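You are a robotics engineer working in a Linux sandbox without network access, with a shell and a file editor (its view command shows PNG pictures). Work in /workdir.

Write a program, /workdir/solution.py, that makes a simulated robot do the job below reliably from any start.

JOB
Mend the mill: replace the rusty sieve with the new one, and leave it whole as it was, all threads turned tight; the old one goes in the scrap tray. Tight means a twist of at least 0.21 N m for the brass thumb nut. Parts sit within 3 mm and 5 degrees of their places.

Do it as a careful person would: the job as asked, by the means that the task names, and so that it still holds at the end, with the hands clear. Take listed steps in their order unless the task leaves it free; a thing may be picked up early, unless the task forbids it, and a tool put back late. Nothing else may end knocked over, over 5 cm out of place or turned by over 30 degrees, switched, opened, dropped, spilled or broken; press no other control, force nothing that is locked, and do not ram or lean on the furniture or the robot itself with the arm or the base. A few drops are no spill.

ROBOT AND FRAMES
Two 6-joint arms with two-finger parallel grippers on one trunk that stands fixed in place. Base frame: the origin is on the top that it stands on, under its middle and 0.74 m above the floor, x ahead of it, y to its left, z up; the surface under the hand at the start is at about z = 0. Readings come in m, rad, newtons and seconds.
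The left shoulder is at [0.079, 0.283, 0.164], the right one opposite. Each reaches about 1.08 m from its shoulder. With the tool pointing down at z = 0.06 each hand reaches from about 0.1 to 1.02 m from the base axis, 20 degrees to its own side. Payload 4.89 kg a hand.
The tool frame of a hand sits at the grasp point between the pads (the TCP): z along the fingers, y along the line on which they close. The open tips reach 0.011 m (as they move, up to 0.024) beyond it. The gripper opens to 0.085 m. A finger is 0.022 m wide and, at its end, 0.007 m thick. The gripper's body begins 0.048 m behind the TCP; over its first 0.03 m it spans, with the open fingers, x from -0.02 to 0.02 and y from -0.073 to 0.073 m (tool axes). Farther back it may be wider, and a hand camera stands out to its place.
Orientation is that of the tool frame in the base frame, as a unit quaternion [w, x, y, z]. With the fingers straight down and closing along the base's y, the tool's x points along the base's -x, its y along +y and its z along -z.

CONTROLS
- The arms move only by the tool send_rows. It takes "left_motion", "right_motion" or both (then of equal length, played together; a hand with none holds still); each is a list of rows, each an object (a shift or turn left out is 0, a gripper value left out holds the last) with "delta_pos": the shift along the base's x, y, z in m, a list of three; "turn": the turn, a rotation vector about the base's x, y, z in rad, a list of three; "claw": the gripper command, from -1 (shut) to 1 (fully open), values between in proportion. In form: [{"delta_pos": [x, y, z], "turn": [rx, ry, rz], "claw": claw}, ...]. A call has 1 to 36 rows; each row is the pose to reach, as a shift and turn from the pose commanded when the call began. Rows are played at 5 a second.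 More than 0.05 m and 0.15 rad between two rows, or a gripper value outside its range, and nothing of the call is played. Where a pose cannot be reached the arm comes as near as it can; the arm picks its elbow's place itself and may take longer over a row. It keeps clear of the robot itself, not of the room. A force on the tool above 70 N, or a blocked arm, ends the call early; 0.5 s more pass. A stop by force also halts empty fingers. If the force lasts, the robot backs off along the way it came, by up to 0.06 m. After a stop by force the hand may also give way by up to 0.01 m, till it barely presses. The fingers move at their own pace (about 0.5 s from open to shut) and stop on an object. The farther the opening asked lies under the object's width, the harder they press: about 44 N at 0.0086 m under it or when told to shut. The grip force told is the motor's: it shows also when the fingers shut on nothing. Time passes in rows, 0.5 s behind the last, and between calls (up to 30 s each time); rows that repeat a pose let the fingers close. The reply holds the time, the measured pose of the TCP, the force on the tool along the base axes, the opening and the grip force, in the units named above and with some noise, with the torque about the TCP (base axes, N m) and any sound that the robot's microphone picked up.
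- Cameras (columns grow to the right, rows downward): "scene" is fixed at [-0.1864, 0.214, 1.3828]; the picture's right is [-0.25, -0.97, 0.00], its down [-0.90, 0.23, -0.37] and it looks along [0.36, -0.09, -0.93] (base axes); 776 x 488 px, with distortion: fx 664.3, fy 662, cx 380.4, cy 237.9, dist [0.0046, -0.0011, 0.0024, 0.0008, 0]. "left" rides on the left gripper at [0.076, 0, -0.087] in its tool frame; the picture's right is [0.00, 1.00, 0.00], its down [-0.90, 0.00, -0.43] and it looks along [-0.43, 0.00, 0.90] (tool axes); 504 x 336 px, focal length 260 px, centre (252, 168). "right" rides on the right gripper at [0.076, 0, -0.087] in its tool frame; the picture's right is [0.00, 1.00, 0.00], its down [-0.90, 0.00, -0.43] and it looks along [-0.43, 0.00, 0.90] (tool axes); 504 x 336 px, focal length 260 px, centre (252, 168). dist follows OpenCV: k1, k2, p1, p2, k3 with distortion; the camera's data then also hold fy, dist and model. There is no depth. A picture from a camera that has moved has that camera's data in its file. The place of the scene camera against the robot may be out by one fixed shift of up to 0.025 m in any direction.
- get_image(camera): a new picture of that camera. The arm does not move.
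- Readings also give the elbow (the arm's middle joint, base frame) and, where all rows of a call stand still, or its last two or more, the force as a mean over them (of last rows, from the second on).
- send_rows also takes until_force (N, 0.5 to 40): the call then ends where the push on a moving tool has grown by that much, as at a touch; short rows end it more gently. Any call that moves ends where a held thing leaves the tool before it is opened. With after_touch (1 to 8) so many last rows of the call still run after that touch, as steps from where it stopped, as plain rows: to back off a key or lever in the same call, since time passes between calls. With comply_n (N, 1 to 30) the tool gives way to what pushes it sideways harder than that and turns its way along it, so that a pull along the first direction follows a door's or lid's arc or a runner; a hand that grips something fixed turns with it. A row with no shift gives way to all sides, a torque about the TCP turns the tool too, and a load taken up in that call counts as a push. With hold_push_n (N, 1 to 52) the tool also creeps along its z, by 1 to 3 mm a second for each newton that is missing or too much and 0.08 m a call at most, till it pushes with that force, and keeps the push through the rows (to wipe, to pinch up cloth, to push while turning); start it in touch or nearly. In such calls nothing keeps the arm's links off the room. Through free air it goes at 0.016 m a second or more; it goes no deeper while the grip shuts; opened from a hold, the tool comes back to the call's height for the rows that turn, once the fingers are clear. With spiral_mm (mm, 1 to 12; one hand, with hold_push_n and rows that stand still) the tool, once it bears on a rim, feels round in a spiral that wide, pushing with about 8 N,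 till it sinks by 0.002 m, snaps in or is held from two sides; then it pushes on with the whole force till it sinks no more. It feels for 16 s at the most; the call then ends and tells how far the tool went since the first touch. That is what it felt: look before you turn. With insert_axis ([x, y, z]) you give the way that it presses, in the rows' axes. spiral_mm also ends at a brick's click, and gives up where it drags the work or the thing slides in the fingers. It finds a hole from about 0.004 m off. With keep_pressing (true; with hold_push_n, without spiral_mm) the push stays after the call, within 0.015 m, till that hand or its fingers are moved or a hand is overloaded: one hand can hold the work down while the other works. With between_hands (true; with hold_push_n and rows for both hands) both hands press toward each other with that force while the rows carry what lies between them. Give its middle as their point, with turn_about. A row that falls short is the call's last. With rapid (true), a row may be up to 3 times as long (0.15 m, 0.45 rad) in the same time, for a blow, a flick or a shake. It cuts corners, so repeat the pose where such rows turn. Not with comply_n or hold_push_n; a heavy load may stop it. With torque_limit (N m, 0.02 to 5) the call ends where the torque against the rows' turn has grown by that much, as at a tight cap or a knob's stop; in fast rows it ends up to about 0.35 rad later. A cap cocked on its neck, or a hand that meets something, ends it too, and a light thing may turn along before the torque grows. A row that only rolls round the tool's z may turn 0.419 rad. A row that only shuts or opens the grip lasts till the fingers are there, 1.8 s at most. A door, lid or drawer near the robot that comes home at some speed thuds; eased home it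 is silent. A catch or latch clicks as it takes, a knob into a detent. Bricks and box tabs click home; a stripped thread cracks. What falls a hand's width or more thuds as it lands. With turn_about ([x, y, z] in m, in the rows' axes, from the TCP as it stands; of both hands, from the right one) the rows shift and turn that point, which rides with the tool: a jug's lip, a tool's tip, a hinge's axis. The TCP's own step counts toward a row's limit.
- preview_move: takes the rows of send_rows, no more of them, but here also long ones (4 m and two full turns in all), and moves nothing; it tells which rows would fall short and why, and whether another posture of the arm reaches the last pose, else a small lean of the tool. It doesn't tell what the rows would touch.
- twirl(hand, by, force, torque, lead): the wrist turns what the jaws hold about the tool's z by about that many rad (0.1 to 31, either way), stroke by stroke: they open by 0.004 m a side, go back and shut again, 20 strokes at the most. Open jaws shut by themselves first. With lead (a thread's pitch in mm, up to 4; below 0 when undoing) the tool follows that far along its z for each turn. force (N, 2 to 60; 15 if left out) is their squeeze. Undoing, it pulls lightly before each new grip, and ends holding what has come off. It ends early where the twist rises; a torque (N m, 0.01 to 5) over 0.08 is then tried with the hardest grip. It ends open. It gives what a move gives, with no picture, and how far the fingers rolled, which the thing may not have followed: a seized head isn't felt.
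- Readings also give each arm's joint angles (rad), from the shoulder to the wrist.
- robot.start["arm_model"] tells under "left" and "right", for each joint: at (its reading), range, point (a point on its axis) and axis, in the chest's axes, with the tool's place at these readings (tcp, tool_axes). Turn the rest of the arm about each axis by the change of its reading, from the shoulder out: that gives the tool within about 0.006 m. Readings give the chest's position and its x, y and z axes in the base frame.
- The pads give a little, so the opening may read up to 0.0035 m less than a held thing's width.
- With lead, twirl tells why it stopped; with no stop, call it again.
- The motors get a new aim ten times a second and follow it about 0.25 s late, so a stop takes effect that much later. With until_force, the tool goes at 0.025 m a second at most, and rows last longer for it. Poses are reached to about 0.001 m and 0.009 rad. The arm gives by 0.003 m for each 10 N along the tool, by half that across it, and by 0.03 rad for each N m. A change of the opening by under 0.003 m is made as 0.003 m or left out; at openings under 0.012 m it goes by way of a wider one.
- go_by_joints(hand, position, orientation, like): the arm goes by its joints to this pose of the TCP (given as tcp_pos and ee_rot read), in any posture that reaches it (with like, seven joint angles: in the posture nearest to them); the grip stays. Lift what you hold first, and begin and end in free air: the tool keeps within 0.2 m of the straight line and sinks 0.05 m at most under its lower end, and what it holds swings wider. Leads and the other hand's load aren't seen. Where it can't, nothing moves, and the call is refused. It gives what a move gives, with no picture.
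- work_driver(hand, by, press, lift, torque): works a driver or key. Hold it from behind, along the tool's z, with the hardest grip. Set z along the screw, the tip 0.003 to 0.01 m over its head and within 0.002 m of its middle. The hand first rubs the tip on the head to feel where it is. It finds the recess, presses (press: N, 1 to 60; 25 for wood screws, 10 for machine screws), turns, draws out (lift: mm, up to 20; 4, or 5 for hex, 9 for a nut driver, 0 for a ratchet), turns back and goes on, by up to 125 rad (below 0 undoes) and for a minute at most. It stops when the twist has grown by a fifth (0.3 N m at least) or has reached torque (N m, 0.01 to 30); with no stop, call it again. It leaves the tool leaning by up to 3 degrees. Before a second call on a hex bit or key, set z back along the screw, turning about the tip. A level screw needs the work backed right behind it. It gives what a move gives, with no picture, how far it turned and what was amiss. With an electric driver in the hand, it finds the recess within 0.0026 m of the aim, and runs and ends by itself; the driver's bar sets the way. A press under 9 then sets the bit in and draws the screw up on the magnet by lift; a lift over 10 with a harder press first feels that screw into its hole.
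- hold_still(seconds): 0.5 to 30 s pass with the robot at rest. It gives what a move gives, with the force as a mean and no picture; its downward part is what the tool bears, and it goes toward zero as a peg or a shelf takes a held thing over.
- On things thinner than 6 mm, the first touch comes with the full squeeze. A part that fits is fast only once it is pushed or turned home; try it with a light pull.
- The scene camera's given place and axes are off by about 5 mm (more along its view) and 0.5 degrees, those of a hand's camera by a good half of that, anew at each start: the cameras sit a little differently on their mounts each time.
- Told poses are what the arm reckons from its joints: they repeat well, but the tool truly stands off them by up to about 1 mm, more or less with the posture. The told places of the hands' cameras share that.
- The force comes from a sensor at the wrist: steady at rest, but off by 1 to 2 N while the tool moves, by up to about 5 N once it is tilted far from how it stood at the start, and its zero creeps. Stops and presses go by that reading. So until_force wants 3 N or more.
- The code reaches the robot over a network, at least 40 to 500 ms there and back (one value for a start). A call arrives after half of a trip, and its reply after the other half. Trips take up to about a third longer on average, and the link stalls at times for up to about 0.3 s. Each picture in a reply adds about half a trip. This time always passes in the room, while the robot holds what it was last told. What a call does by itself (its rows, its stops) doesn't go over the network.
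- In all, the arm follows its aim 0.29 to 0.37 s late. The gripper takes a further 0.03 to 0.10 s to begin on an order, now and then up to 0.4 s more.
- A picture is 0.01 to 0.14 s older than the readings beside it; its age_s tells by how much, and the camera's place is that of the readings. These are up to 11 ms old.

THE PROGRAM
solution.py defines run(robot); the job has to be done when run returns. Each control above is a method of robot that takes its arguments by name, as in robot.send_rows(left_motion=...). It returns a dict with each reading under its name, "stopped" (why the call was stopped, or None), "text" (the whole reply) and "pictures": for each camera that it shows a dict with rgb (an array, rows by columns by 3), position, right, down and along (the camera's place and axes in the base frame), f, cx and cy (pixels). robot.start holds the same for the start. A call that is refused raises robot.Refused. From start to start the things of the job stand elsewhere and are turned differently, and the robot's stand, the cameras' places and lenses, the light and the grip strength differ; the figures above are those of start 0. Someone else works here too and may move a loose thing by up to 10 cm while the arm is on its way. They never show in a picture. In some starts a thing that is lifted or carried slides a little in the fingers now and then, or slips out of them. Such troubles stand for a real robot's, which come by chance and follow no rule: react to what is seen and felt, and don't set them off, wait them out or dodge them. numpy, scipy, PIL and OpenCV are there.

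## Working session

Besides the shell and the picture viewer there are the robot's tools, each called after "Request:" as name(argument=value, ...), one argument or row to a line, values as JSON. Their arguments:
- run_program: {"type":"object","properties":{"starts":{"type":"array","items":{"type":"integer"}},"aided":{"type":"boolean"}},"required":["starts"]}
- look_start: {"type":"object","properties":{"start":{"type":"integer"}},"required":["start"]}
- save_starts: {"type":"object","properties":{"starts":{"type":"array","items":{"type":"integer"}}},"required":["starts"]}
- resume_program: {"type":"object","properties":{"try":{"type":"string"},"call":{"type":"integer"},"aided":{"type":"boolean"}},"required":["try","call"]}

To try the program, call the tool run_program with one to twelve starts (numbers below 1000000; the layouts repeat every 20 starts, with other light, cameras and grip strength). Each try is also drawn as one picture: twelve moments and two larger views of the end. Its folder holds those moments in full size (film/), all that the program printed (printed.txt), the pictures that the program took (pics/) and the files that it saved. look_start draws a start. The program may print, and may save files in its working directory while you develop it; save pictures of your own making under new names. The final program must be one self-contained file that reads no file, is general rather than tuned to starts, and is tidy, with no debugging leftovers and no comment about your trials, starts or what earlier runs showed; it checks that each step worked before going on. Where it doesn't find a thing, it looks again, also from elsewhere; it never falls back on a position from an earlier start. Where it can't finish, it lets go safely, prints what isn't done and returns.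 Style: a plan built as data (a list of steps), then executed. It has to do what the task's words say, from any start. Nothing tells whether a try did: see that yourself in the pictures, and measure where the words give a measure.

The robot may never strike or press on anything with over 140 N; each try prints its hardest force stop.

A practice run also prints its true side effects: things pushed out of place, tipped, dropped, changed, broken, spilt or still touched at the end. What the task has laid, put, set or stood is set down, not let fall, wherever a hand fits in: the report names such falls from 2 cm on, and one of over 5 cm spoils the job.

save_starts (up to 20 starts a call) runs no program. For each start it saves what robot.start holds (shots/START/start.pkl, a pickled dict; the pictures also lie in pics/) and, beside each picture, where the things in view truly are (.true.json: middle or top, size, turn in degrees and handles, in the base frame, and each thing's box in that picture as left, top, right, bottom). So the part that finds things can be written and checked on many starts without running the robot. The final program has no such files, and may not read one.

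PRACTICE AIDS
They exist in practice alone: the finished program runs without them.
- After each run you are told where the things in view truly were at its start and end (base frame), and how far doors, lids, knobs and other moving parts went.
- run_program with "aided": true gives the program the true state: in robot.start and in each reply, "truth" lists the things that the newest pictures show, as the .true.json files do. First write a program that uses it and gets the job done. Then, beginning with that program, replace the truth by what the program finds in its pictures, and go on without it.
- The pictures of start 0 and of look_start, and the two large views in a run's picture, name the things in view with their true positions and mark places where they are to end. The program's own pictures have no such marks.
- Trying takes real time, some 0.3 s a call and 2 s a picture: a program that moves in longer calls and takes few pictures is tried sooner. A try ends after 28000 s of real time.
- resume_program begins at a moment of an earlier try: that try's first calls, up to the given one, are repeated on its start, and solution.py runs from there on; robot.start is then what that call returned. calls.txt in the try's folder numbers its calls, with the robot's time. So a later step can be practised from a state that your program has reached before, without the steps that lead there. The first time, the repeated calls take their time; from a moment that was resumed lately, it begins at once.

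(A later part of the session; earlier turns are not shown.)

```bash
cd /workdir && cat src/60_job.py
```

```text
# ---------------------------------------------------------------- the job

LOOKS = [(-30, 25), (-135, 0), (-15, 0), (105, 0)]      # yaw from the middle of the wrist's range, and lean
LOOKOUTS = [(0.30, 0.0), (0.35, -0.25), (0.35, 0.25), (0.55, 0.0)]
SURE = 0.45             # the least merit of a match that is believed
WRIST_SWING = 2.6       # rad to either side in a stroke on the nut
NUT_TORQUE = 0.33       # N m, well over the 0.21 that count as tight


class Job:
    def __init__(self, robot):
        self.robot, self.room = robot, Room()
        self.places = self.room.places
        self.left, self.right = self.arms = Arm(robot, 'left'), Arm(robot, 'right')
        self.holder = None          # the arm that holds the mill by its handle
        self.lost = set()           # things that have to be looked for
        self.brought = {}           # for each part, the goal at which it was last set down and seen
        self.crank_yaw = None
        self.chance = np.random.default_rng(0)

    # -------- looking

    def arm_for(self, point):
        return self.left if point[1] > self.room.mill.p[1] + 0.03 and self.holder is not self.left else self.right

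    def use(self, arm):
        for other in self.arms:
            if other not in (arm, self.holder):
                other.park()

    def view(self, arm):
        picture = self.robot.get_image(camera=arm.side)['pictures'][arm.side]
        return View(picture, arm.pose, arm.width, arm.mount, self.places.get(MILL))

    def look(self, arm, pose):
        self.use(arm)
        arm.travel(pose, width=0.085)
        return self.view(arm)

    def look_round(self, arm, point, distance, looks=LOOKS):
        """Pictures of the point from several sides, each from as near to distance as there is room."""
        self.use(arm)
        cloud = self.room.cloud()
        for look in looks:
            poses = (arm.looking_at(point, distance + extra, *look) for extra in np.arange(0, 0.2, 0.03))
            pose = next((pose for pose in poses if hand_gap(
                Pose.stack([pose + rise * UP for rise in (0, 0.04, 0.08)]), 0.085, cloud, BOARD_Z) > 0.02), None)
            if pose and arm.reaches([pose.at_height(max(pose.z, SAFE_Z)), pose]):
                yield self.look(arm, pose)

    def find_mill(self):
        for x, y in LOOKOUTS:
            arm, point = self.left if y > 0 else self.right, np.array([x, y, 0])
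            view = self.look(arm, arm.looking_at(point, 0.48, *LOOKS[0]))
            match = search(MILL, [view], Pose(point), (0.15, 0.24, 0))
            note('mill', MILL, match)  #DEV
            if match.merit > SURE:
                self.places[MILL], self.room.origin = match.pose, match.pose.p
                return
        raise Trouble('the mill was not found')

    def calibrate(self, side):
        """Find how the hand's camera truly sits, from pictures of the mill taken from all round."""
        arm = getattr(self, side)
        views = list(self.look_round(arm, self.room.mill(0.145 * UP), 0.182))
        if len(views) < 3:
            raise Trouble('the mill can not be looked at from all round')
        mill = search(MILL, views, self.room.mill, (0.012, 0.012, 0)).pose

        def scene(numbers):
            for view in views:
                view.camera = view.told @ Pose().nudged(numbers[:6])
            pose = mill + [*numbers[6:], 0]
            return [(view, shape, pose + shape.seat * UP) for view in views for shape in (MILL, NUT)]

        numbers = snap(scene, [0.003, 0.003, 0.004, 0.005, 0.005, 0.005, 0.003, 0.003], (12, 8, 5, 4, 3, 2, 2))
        mill = scene(numbers)[0][2]
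        crank = search(CRANK, views, mill + CRANK.seat * UP, (0, 0, 0), yaws=range(0, 360, 2))
        note(f'calib {np.round(numbers * 1000, 1)}', MILL, Match(mill, merits(MILL, views, Pose.stack([mill]))[0]))  #DEV
        note('calib', CRANK, crank)  #DEV
        if min(merits(MILL, views, Pose.stack([mill]))[0], crank.merit) < SURE:
            self.find_mill()
            raise Trouble('the pictures of the mill do not agree')
        arm.mount, self.crank_yaw = numbers[:6], crank.pose.yaw
        self.places.update({MILL: mill, CRANK: crank.pose})
        for shape in (NUT, OLD_SIEVE):
            self.places[shape] = Pose(mill(shape.seat * UP))

    def sight_handle(self, views):
        """Turn the model of the mill so that its x points to the red handle. Tells whether that was seen."""
        degrees = np.arange(0, 360, 0.25)
        points = self.room.mill.p + polar(np.arange(0.14, 0.19, 0.005)[:, None], degrees, HANDLE_Z)
        red = np.max([view.tint('red', points)[0] for view in views], 0).mean(0)
        weights = np.maximum(red - red.max() / 2, 0) * (np.abs(wrap(degrees - degrees[red.argmax()])) < 15)
        if red.max() > 0.6:
            self.places[MILL] = upright(self.room.mill.p, bearing(weights @ polar(1, degrees)))
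        note(f'handle {red.max():.2f}', MILL, Match(self.places[MILL], 0))  #DEV
        return red.max() > 0.6

    def sight_tray(self, view, centre, half):
        rough = search(TRAY, [view], Pose([*centre[:2], TRAY_FLOOR_Z]), half, yaws=range(0, 90, 15))
        match = search(TRAY, [view], rough.pose, (0.012, 0.012, 0), yaws=range(-12, 13, 3))
        note('tray', TRAY, match)  #DEV
        if match.merit > SURE:
            self.places[TRAY] = match.pose
        return match.merit > SURE

    def survey(self):
        """Find the mill's handle, the tray and the new sieve."""
        views = []
        for view in self.look_round(self.left, self.room.origin + 0.03 * X, 0.50):
            views.append(view)
            if TRAY not in self.places:
                self.sight_tray(view, self.room.origin, (0.15, 0.33, 0))
            if self.sight_handle(views) and TRAY in self.places:
                break
        else:
            raise Trouble('the tray or the handle of the mill was not found')
        match = search(NEW_SIEVE, views, Pose(self.room.origin + BOARD_Z * UP), (0.2, 0.33, 0))
        note('survey', NEW_SIEVE, match)  #DEV
        self.places[NEW_SIEVE] = match.pose
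        if match.merit < SURE:
            self.lost.add(NEW_SIEVE)
            self.locate(NEW_SIEVE)

    def confirm(self, arm, shape):
        """Check the part's place in a new picture, and better it."""
        view, pose = self.view(arm), self.places[shape]
        if pose.tilt < 0.1:
            match = search(shape, [view], pose, (0.012, 0.012, 0), range(-24, 25, 4) if shape.yaw_shows else (0,))
        else:
            match = refine(shape, [view], [pose], [0.0015] * 3 + [0.02] * 3)
        note('confirm', shape, match)  #DEV
        if match.merit < SURE:
            self.lost.add(shape)
            raise Trouble(f'the {shape.name} is not where it was expected')
        self.places[shape] = match.pose

    def locate(self, shape):
        """Look for a lost part: where it was last, then in the mill, then all over the board."""
        if shape not in self.lost:
            return
        last = self.places.pop(shape)
        centres = [last(shape.middle), self.room.mill.p,
                   *(self.room.origin + (0.08, y, 0) for y in (-0.2, 0.2, 0))]
        for centre in centres:
            arm, centre = self.arm_for(centre), np.array([*centre[:2], 0.07])
            views = list(self.look_round(arm, centre, 0.30))
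            if len(views) < 2:
                continue
            match = hunt(shape, views, centre, (0.17, 0.17, 0.07), self.chance)
            note('hunt far', shape, match)  #DEV
            if match.merit < 0.7 * SURE:
                continue
            self.places[shape], middle = match.pose, match.pose(shape.middle)
            views = list(self.look_round(self.arm_for(middle), middle, 0.19)) or views
            match = hunt(shape, views, middle, np.full(3, 0.012 + 0.6 * np.ptp(shape.body, axis=0).max()), self.chance)
            note('hunt near', shape, match)  #DEV
            if match.merit > SURE:
                stood = self.room.stood(shape, match.pose)
                self.places[shape] = search(shape, views, stood, (0, 0, 0)).pose if stood else match.pose
                self.lost.remove(shape)
                return
            del self.places[shape]
        self.places[shape] = last
        raise Trouble(f'the {shape.name} was not found')

    # -------- goals: each gives the poses in which a part may be put down

    def aside(self, shape):
        yaws = self.crank_yaw + ALL_ROUND
        return [upright(spot, yaw) for spot in self.room.free_spots(shape) for yaw in yaws]

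    def tray(self, shape):
        centre = self.places[TRAY].p
        for view in self.look_round(self.arm_for(centre), centre, 0.38):
            if self.sight_tray(view, centre, (0.12, 0.12, 0)):
                return [upright(self.places[TRAY].p, yaw) for yaw in ALL_ROUND]
        raise Trouble('the scrap tray was not found')

    def post(self, shape):
        place = self.room.mill((shape.seat + THREAD_LENGTH * (shape is NUT)) * UP)
        return [upright(place, yaw) for yaw in ([self.crank_yaw] if shape is CRANK else ALL_ROUND)]

    # -------- choosing

    def choose(self, shape, rests, holds):
        """Of the (arm, grip) holds and the rests: the handiest pair for which there is room and reach, or None."""
        pose, options = self.places[shape], []
        for arm, grip in holds:
            take = pose @ grip.tool
            cost = 0.0 if arm.load else grip.cost + arm.strain(take) + 0.4 * arm.parked
            for rest in rests(grip) if cost < np.inf else ():
                leave = rest @ grip.tool
                options.append((cost + arm.strain(leave) + abs(arm.yaw_of(leave) - arm.yaw_of(take)) / 900
                                + 2 * level_distance(rest.p, pose.p), arm, grip, rest))
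        options = sorted((option for option in options if option[0] < np.inf), key=lambda option: option[0])
        room = lru_cache(None)(lambda grip, place: self.room.grip_room(shape, grip, place))
        for margin in (0.005, 0.002):
            roomy = ((arm, grip, rest) for _, arm, grip, rest in options
                     if (arm.load or room(grip, pose) > margin) and room(grip, rest) > margin)
            for arm, grip, rest in islice(roomy, 25):
                take, leave = pose @ grip.tool, rest @ grip.tool
                way = self.room.way(arm, Load(shape, grip, grip.tool.inverse), take, rest)
                come = [] if arm.load else [take.backed(STANDOFF).at_height(SAFE_Z), take.backed(STANDOFF), take]
                self.use(arm)
                if way and arm.reaches([*come, *way[0], way[1], leave, leave.backed(STANDOFF)]):
                    note(f'choose {arm.side} margin {margin} take {arm.yaw_of(take):.0f}/{180 - take.tilt:.0f} leave {arm.yaw_of(leave):.0f}/{180 - leave.tilt:.0f} exits {len(way[0])}', shape, Match(rest, 0))  #DEV
                    return arm, grip, rest
        return None

    def choose_aside(self, shape, holds):
        """Choose a move to a free spot that leaves the part upright, or else as near to upright as may be."""
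        places = self.aside(shape)
        for tilt in shape.rest_tilts:
            def rests(grip):
                along = grip.tool.r[:, 2]
                tipped = Pose(r=turn(unit(np.cross(along, -UP)), tilt))
                return [place @ tipped + -tipped(shape.body)[:, 2].min() * UP for place in places]

            choice = self.choose(shape, rests if tilt else lambda grip: places, holds)
            if choice:
                return choice
        raise Trouble(f'there is no room to move the {shape.name}')

    # -------- handling

    def take(self, arm, shape, grip):
        def tool():
            return self.places[shape] @ grip.tool

        self.use(arm)
        for least_height in (SAFE_Z, 0.0):
            standoff = tool().backed(STANDOFF)
            arm.travel(standoff.at_height(max(standoff.z, least_height)), grip.opening)
            self.confirm(arm, shape)
        arm.go(tool().backed(STANDOFF), 0.01)
        if arm.move(tool(), 0.01, until_force=5):
            arm.trim(tool())
        self.brought.pop(shape, None)
        if np.linalg.norm(arm.pose.p - tool().p) < 0.004:
            arm.jaws(grip.squeeze)
        if not arm.grips(grip):
            self.lost.add(shape)
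            raise Trouble(f'the fingers did not get the {shape.name}')
        self.confirm(arm, shape)
        arm.load = Load(shape, grip, arm.pose.inverse @ self.places[shape])

    def lift(self, arm, poses):
        """Draw the load out along the poses, yielding sideways where it binds."""
        shift, stops = np.zeros(3), 0
        for pose in poses:
            before = arm.force
            while not arm.move(pose + shift, 0.005, until_force=5):
                stops += 1
                if stops > 6:
                    raise Trouble(f'the {arm.load.shape.name} is stuck')
                shift += np.clip(0.0003 * (arm.force - before), -0.002, 0.002) * (1, 1, 0)
                arm.move(Pose([*(pose.p + shift)[:2], arm.aim.z], pose.r), 0.005, until_force=5)

    def carry(self, arm, rest):
        """Take the load to its rest, put it down there and let go."""
        load = arm.load
        way = self.room.way(arm, load, arm.aim, rest)
        if not way:
            raise Trouble(f'there is no way for the {load.shape.name}')
        self.lift(arm, way[0])
        arm.go(way[1], 0.03)
        if self.room.on_post(rest):
            self.thread(arm, rest)
        else:
            self.set_down(arm, (rest @ load.pose.inverse).z)
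        self.release(arm)
        if rest.tilt < 0.1:
            self.places[load.shape] = upright([*self.places[load.shape].p[:2], rest.z], self.places[load.shape].yaw)
            self.confirm(arm, load.shape)
        else:
            self.lost.add(load.shape)

    def set_down(self, arm, z):
        """Lower the load till it is borne, as is expected with the TCP at z."""
        arm.move(arm.aim.at_height(min(arm.aim.z, z + 0.035)), 0.02)
        arm.move(arm.aim.at_height(min(arm.aim.z, z + 0.010)), 0.005, until_force=4)
        for _ in range(4):
            before = arm.pose.z
            arm.move(arm.aim.at_height(z - 0.018), 0.002, until_force=3.5)
            if arm.pose.z < z + 0.003 or arm.pose.z > before - 0.002:
                return

    def sight_load(self, arm):
        """Measure how the load sits in the fingers now, and where the mill stands."""
        view, load = self.view(arm), arm.load
        expected = arm.pose @ load.pose
        held = search(load.shape, [view], expected, (0.002, 0.002, 0.009),
                      range(-12, 13, 4) if load.shape.yaw_shows else (0,), height_doubt=0.003)
        note(f'held {np.round((held.pose.p - expected.p) * 1000, 1)}', load.shape, held)  #DEV
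        if held.merit > SURE:
            load.pose = arm.pose.inverse @ held.pose.at_height(min(held.pose.z, expected.z))
        view.mask((arm.pose @ load.pose)(load.shape.body))
        mill = search(MILL, [view], self.room.mill, (0.015, 0.015, 0))
        note('hover', MILL, mill)  #DEV
        if mill.merit < 0.7 * SURE:
            raise Trouble('the mill is not where it was expected')
        self.places[MILL] = mill.pose

    def thread(self, arm, rest):
        """Slip the load over the post, down to its rest."""
        for _ in range(3):
            hover = arm.aim
            self.sight_load(arm)
            held = arm.pose @ arm.load.pose
            twist = turn(UP, wrap(rest.yaw - held.yaw) * arm.load.shape.yaw_shows)
            seated = Pose(self.room.mill(rest.z * UP) + twist @ (arm.pose.p - held.p), twist @ arm.aim.r)
            arm.trim(seated + (POST_TOP + 0.005 - rest.z) * UP)
            entered = seated.z + max(POST_TOP - 0.03 - rest.z, -0.006)
            for _ in range(4):
                if arm.aim.z < entered + 0.002 or arm.move(arm.aim.at_height(entered), 0.003, until_force=3.5):
                    arm.move(arm.aim.at_height(seated.z - 0.007), 0.004, until_force=6)
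                note(f'thread above seat {(arm.pose.z - seated.z) * 1000:.1f}')  #DEV
                if arm.pose.z > seated.z + 0.006:
                    arm.send([arm.aim] * 5, hold_push_n=5, spiral_mm=4, insert_axis=[0, 0, -1])
                if arm.pose.z < seated.z + 0.006:
                    return
            self.lift(arm, [arm.aim.at_height(hover.z + 0.004)])
        raise Trouble(f'the {arm.load.shape.name} does not go onto the post')

    def release(self, arm):
        load, arm.load = arm.load, None
        self.places[load.shape] = arm.pose @ load.pose
        arm.jaws(load.grip.opening)
        arm.move(arm.aim.backed(STANDOFF), 0.015)

    def lay_aside(self, arm):
        shape = arm.load.shape
        self.places[shape] = arm.aim @ arm.load.grip.tool.inverse
        rest = self.choose_aside(shape, [(arm, arm.load.grip)])[2]
        self.carry(arm, rest)
        if rest.tilt < 0.1:
            self.brought[shape] = Job.aside

    def bring(self, shape, goal):
        """Take the part to its goal, by way of the board where it has to be stood up first."""
        for _ in range(5):
            if self.brought.get(shape) is goal:
                return
            self.locate(shape)
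            holds, choice = list(product(self.arms, shape.grips)), None
            if goal is not Job.aside and (self.places[shape].tilt < 0.1 or goal is Job.tray):
                rests = goal(self, shape)
                choice = self.choose(shape, lambda grip: rests, holds)
            arm, grip, rest = choice or self.choose_aside(shape, holds)
            self.take(arm, shape, grip)
            self.carry(arm, rest)
            if rest.tilt < 0.1:
                self.brought[shape] = goal if choice else Job.aside
        if self.brought.get(shape) is not goal:
            raise Trouble(f'the {shape.name} could not be brought into place')

    # -------- the thumb nut

    def hold_handle(self):
        arm = self.left if self.room.mill.r[1, 0] > 0 else self.right

        def tool():
            return Pose(self.room.mill((0.168, 0, HANDLE_Z)), pointing_down(self.room.mill.yaw - 180, -20)).backed(0.008)

        self.use(arm)
        arm.travel(tool().backed(0.055), width=0.055)
        if not self.sight_handle([self.view(arm)]):
            raise Trouble('the handle is not where it was expected')
        arm.go(tool().backed(0.055), 0.01)
        arm.go(tool(), 0.01, until_force=5)
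        self.holder = arm
        arm.jaws(0.020)
        if not 0.0205 < arm.width < 0.030:
            raise Trouble('the fingers did not get the handle')

    def free_handle(self):
        arm, self.holder = self.holder, None
        if arm:
            arm.jaws(0.05)
            arm.move(arm.aim.backed(0.06), 0.02)
            arm.park()

    def grip_nut(self, yaw):
        """Hold the mill with one hand and grip the nut from above with the other."""
        self.hold_handle()
        arm, nut = self.right if self.holder is self.left else self.left, self.places[NUT]
        tool = Pose(nut.p + 0.028 * UP, pointing_down(arm.middle_yaw + yaw))
        grip = Grip(nut.inverse @ tool, 0.032, 0.0)
        self.take(arm, NUT, grip)
        return arm

    def regrip_nut(self, arm, wrist):
        load, arm.load = arm.load, None
        self.places[NUT] = arm.pose @ load.pose
        arm.jaws(0.042)
        arm.roll(wrist - arm.wrist)
        arm.jaws(load.grip.squeeze)
        arm.load = Load(NUT, load.grip, load.grip.tool.inverse)

    def unscrew(self):
        self.locate(NUT)
        if not self.room.on_post(self.places[NUT]):
            return
        arm = self.grip_nut(-130)
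        lead = PITCH / (2 * np.pi)
        arm.roll(-0.6, pace=0.12, advance=-0.6 * lead)
        for _ in range(14):
            angle = -WRIST_SWING - arm.wrist
            arm.roll(angle, advance=angle * lead)
            low = arm.aim
            if (low @ arm.load.pose).z > NUT.seat + 0.6 * THREAD_LENGTH:
                if arm.move(low + 0.005 * UP, 0.001, until_force=3):
                    self.free_handle()
                    self.lay_aside(arm)
                    return
                arm.go(low)
            self.regrip_nut(arm, WRIST_SWING)
        self.release(arm)
        raise Trouble('the nut does not come off')

    def screw(self):
        self.bring(NUT, Job.post)
        arm = self.grip_nut(145)
        self.brought[NUT] = Job.post
        arm.move(arm.aim + -0.002 * UP, 0.001, until_force=3)
        for _ in range(12):
            angle, left = WRIST_SWING - arm.wrist, (arm.aim @ arm.load.pose).z - NUT.seat
            advance = np.clip(angle * PITCH / (2 * np.pi), 0, max(left + 0.001, 0))
            if not arm.roll(angle, 0.4 if left > 0.0025 else 0.2, advance, torque_limit=0.15):
                break
            self.regrip_nut(arm, -WRIST_SWING)
        load, arm.load = arm.load, None
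        tight = any('rose to the torque' in arm.twirl(by=3.0, force=30, torque=NUT_TORQUE, lead=PITCH * 1000)
                    for _ in range(3))
        self.places[NUT] = upright((arm.pose @ load.pose).p)
        arm.jaws(load.grip.opening)
        arm.move(arm.aim.backed(STANDOFF), 0.015)
        self.free_handle()
        if not tight:
            raise Trouble('the nut does not get tight')

    def inspect(self):
        """See that the crank and the nut sit at their heights, and the rusty sieve lies in the tray."""
        views = list(self.look_round(self.right, self.room.mill(0.145 * UP), 0.182, LOOKS[1:]))
        for shape in (NUT, CRANK):
            seated = upright(self.room.mill(shape.seat * UP), self.crank_yaw)
            match = search(shape, views, seated, (0.006, 0.006, 0.009), range(-30, 31, 5) if shape.yaw_shows else (0,), 0.003)
            note('inspect', shape, match)  #DEV
            if match.merit < SURE or abs(match.pose.z - shape.seat) > 0.003:
                raise Trouble(f'the {shape.name} is not seated')

    # -------- getting clear

    def let_go(self):
        """After a trouble: put down what is held, and take the hands away from the work."""
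        for arm in self.arms:
            if arm is self.holder:
                continue
            if arm.load and arm.grips(arm.load.grip) and not self.holder:
                with suppress(Trouble):
                    self.lay_aside(arm)
            if arm.load:
                shape = arm.load.shape
                if arm.grips(arm.load.grip):
                    with suppress(Trouble):
                        arm.move(arm.aim.at_height(0.02), 0.004, until_force=4)
                self.release(arm)
                self.lost.add(shape)
            elif arm.aim.z < SAFE_Z - 0.002:
                arm.jaws(max(arm.width + 0.008, 0.038))
                arm.move(arm.aim.backed(STANDOFF), 0.01, until_force=8)
            arm.rise()
        self.free_handle()

    def park(self):
        for arm in sorted(self.arms, key=lambda arm: -np.linalg.norm(arm.aim.p - arm.home.p)):
            arm.park()


PLAN = [
    ('clear the view', Job.park),
    ('find the mill', Job.find_mill),
    ('sight in the right camera', Job.calibrate, 'right'),
    ('sight in the left camera', Job.calibrate, 'left'),
    ('find the handle, the tray and the new sieve', Job.survey),
    ('unscrew the thumb nut', Job.unscrew),
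    ('lay the thumb nut aside', Job.bring, NUT, Job.aside),
    ('lay the crank aside', Job.bring, CRANK, Job.aside),
    ('put the rusty sieve in the scrap tray', Job.bring, OLD_SIEVE, Job.tray),
    ('seat the new sieve', Job.bring, NEW_SIEVE, Job.post),
    ('put the crank back', Job.bring, CRANK, Job.post),
    ('put the thumb nut on the post', Job.bring, NUT, Job.post),
    ('screw the thumb nut tight', Job.screw),
    ('inspect the mill', Job.inspect),
    ('take the hands away', Job.park),
]
ATTEMPTS = 8


def run(robot):
    robot = Spy(robot)  #DEV
    job = Job(robot)
    spy_on(job)  #DEV
    for number, (title, action, *arguments) in enumerate(PLAN):
        note(f'===== {title}')  #DEV
        for _ in range(ATTEMPTS):
            try:
                action(job, *arguments)
                break
            except (Trouble, robot.Refused) as trouble:
                print(f'{title}: {trouble}')
                note(f'!!!!! {title}: {trouble}')  #DEV
                with suppress(Trouble, robot.Refused):
                    job.let_go()
        else:
            with suppress(Trouble, robot.Refused):
                job.park()
            print('Not done:', '; '.join(step[0] for step in PLAN[number:]))
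            return
    print('The mill is mended.')
```

```bash
cd /workdir && cat dev/hook.py dev/build.py dev/off.py; ls runs | tail -30
```

```text
# ---- dev hook
import pickle as _pk, time as _time, builtins as _b
_log = open('log.txt', 'w')
_S = {'n': 0, 'truth': {}, 't': 0, 'job': None}
_TN = {'thumb nut': 'brass thumb nut', 'crank': 'mill crank', 'mill': 'vegetable mill bowl', 'scrap tray': 'scrap'}
def _say(*a): _b.print(*a, file=_log, flush=True)
def _true(shape):
    t = _S['truth'].get(_TN.get(shape.name, shape.name))
    if not t: return None, None
    c = np.array(t.get('centre', t.get('top')))
    if shape is MILL: c = np.r_[(c - turn(UP, t['yaw']) @ [-0.0237, 0.0237, 0])[:2], 0]
    return c, t
def note(tag, shape=None, match=None):
    s = f"* {tag}"
    if shape is not None:
        P = match.pose; s += f" {shape.name} p={np.round(P.p * 1000, 1)} yaw={P.yaw:.1f} tilt={P.tilt:.1f} merit={match.merit:.2f}"
        c, t = _true(shape)
        if c is not None and not tag.startswith('choose'):
            mid = {NUT: [0, 0, 0.0085], CRANK: [0.017, 0, 0.06], OLD_SIEVE: [0, 0, 0.012], NEW_SIEVE: [0, 0, 0.012]}.get(shape, [0, 0, 0])
            s += f" ERR={np.round((P(mid) - c) * 1000, 1)} trueyaw={t.get('yaw')} truetilt={t.get('tilt')}"
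    _say(s + f" cpu={_time.process_time():.0f}")
def spy_on(job): _S['job'] = job
class Spy:
    def __init__(s, robot):
        s.r = robot; s.start = robot.start; s.Refused = robot.Refused; s.last = robot.start; s.calls = 0
    def __getattr__(s, name):
        def call(**k):
            s.calls += 1
            try: r = getattr(s.r, name)(**k)
            except s.Refused as e: _say(f'#{s.calls} REFUSED', name, e); raise
            if name == 'get_image':
                _S['n'] += 1; cam = k['camera']; pic = dict(r['pictures'][cam])
                _S['truth'] = {x['name']: x for x in (r.get('truth') or [])}
                job = _S['job']; arm = getattr(job, cam, None)
                f = f"{_S['n']:03d}_{cam[0]}"
                cv2.imwrite(f + '.png', pic.pop('rgb')[:, :, ::-1])
                pic.update(truth=r.get('truth'), last={a: b for a, b in s.last.items() if a not in ('pictures', 'truth', 'arm_model')},
                           mount=None if arm is None else arm.mount, places={sh.name: (P.p, P.r) for sh, P in job.places.items()})
                _pk.dump(pic, open(f + '.pkl', 'wb')); _say(f'#{s.calls} picture {f}')
            elif name == 'preview_move':
                if 'every row' not in r['text']: _say(f'#{s.calls} preview', r['text'][:150])
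            else:
                s.last = r; h = k.get('hand') or ('left' if 'left_motion' in k else 'right')
                opt = {a: b for a, b in k.items() if not a.endswith('motion')}
                extra = [l for l in r['text'].split('\n') if not l.startswith(('left', 'right', 'chest', 'time', 'stopped'))]
                w, *v = r[h + '_ee_rot']; M = Rotation.from_quat([*v, w]).as_matrix() @ DOWNWARD
                _say(f"#{s.calls} [{r['time']:.0f}] {h[0]} {np.round(np.array(r[h + '_tcp_pos']) * 1000, 1)} yaw={bearing((M[0, 0] + M[1, 1], M[1, 0] - M[0, 1])):.0f}/{np.degrees(np.arccos(min(1, M[2, 2]))):.0f} w={r[h + '_width'] * 1000:.1f} F={r[h + '_contact_force']} Mz={r[h + '_moment'][2]} {opt or ''} {str(r['stopped'] or '')[:60]} {' '.join(extra)[:200]}")
            return r
        return call
import sys, glob, re
# build.py final | dev [extra files]
src = ''.join(open(f).read() for f in sorted(glob.glob('/workdir/src/*.py')))
if sys.argv[1] == 'final':
    src = ''.join(l for l in src.splitlines(True) if '#DEV' not in l)
else:
    src += '\n' + open('/workdir/dev/hook.py').read() + ''.join('\n' + open(f).read() for f in sys.argv[2:])
compile(src, 'solution.py', 'exec')
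open('/workdir/solution.py', 'w').write(src)
print(len(src.splitlines()), 'lines')
"""offline helpers: load saved pictures as Views"""
import glob, pickle, sys, os, time
_src=''.join(l for f in sorted(glob.glob('/workdir/src/*.py')) for l in open(f) if '#DEV' not in l)
exec(compile(_src,'src','exec'))
def q2r(q): return Rotation.from_quat([q[1],q[2],q[3],q[0]]).as_matrix()
def loadview(f,mount=None):
    p=pickle.load(open(f,'rb')); h='left' if f.endswith('_l.pkl') else 'right'; L=p['last']
    if 'rgb' not in p: p['rgb']=cv2.imread(f[:-3]+'png')[:,:,::-1].copy()
    tool=Pose(L[h+'_tcp_pos'],q2r(L[h+'_ee_rot']))
    if mount is None: mount=p.get('mount',np.zeros(6))
    v=View(p,tool,L[h+'_width'],mount); v.rgb=p['rgb']; v.tool=tool; v.hand=h; v.file=f; v.width=L[h+'_width']
    v.T={t['name']:t for t in (p['truth'] or [])}
    v.places={k:Pose(*x) for k,x in p.get('places',{}).items()}; v.mill=v.places.get('mill')
    return v
def truepose(t):
    c=np.array(t.get('centre',t.get('top'))); n=t['name']
    if 'bowl' in n: return upright(np.r_[(c-turn(UP,t['yaw'])@[-0.0237,0.0237,0])[:2],0],t['yaw']+135)
    if 'crank' in n: return upright(c-polar(0.017,t['yaw'],0.06),t['yaw'])
    if 'nut' in n: return upright(c-[0,0,0.0085])
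    if 'sieve' in n: return upright(c-[0,0,0.012])
    if 'scrap' in n: return upright(c,t['yaw']+90)
def draw(v,items,scale=2,crop=None):
    im=cv2.resize(v.rgb,None,fx=scale,fy=scale,interpolation=cv2.INTER_CUBIC)
    m=cv2.resize(v.clear,None,fx=scale,fy=scale,interpolation=0)==0; im[m]=im[m]*0.7+np.array([0,0,70])
    for s,P in items:
        for u in (v.project(v.outline(s,P)[0])+0.5)*scale-0.5:
            if abs(u).max()<5000: cv2.circle(im,(int(round(u[0])),int(round(u[1]))),1 if scale>2 else 0,(0,255,0),-1)
    if crop is not None:
        u=v.project(crop[0])*scale; h=int(crop[1]*scale); H,W=im.shape[:2]; im=np.pad(im,((2*h,2*h),(2*h,2*h),(0,0))); x,y=np.clip(u,-h,[W+h,H+h]).astype(int)+2*h; im=im[y-h:y+h,x-h:x+h]
    return np.ascontiguousarray(im)
def sheet(f,ims,cols):
    h=max(i.shape[0] for i in ims); w=max(i.shape[1] for i in ims); M=np.zeros((h*((len(ims)+cols-1)//cols),w*cols,3),np.uint8)
    for k,i in enumerate(ims): M[k//cols*h:k//cols*h+i.shape[0],k%cols*w:k%cols*w+i.shape[1]]=i
    cv2.imwrite(f,M[:,:,::-1])
RUNS=sorted(glob.glob('/workdir/runs/01[23]_start*'),key=lambda s:int(s.split('start')[1]))
np.set_printoptions(precision=2,suppress=True,linewidth=200)
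MOUNT=pickle.load(open('/workdir/dev/mounts.pkl','rb'))
def cview(f):
    m=MOUNT[os.path.basename(os.path.dirname(f)),f[-5]]; v=loadview(f,m[0]); v.mill=Pose(m[1]); v.off=np.r_[m[2],0]
    if 'vegetable mill bowl' in v.T: v.mill=truepose(v.T['vegetable mill bowl'])+v.off
    return v
NAMES={'brass thumb nut':NUT,'mill crank':CRANK,'rusty sieve':OLD_SIEVE,'new sieve':NEW_SIEVE}
class FakeRobot:
    class Refused(Exception): pass
    start=pickle.load(open('/workdir/shots/1/start.pkl','rb'))
    def preview_move(s,**k): return {'text':'every row is in reach'}
def fakejob():
    j=Job(FakeRobot()); j.use=lambda arm: None
    m=np.array([0.235,0.034,0]); j.room.origin=m; j.crank_yaw=-90
    j.places.update({MILL:upright(m,45),CRANK:upright(m+0.054*UP,-90),NUT:Pose(m+0.138*UP),OLD_SIEVE:Pose(m+0.048*UP),NEW_SIEVE:Pose(m+[-0.045,0.19,0.012]),TRAY:Pose(m+[-0.025,-0.225,0.016])})
    return j
003_start2
004_start2
005_start2
006_start2
007_start2
008_start2
009_start2
010_start2
011_start2
012_start0
012_start2
013_start1
013_start10
013_start11
013_start12
013_start13
013_start3
013_start4
013_start5
013_start6
013_start7
013_start8
013_start9
014_start2
015_start1
016_start1
017_start1
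017_start14
017_start5
017_start7
```

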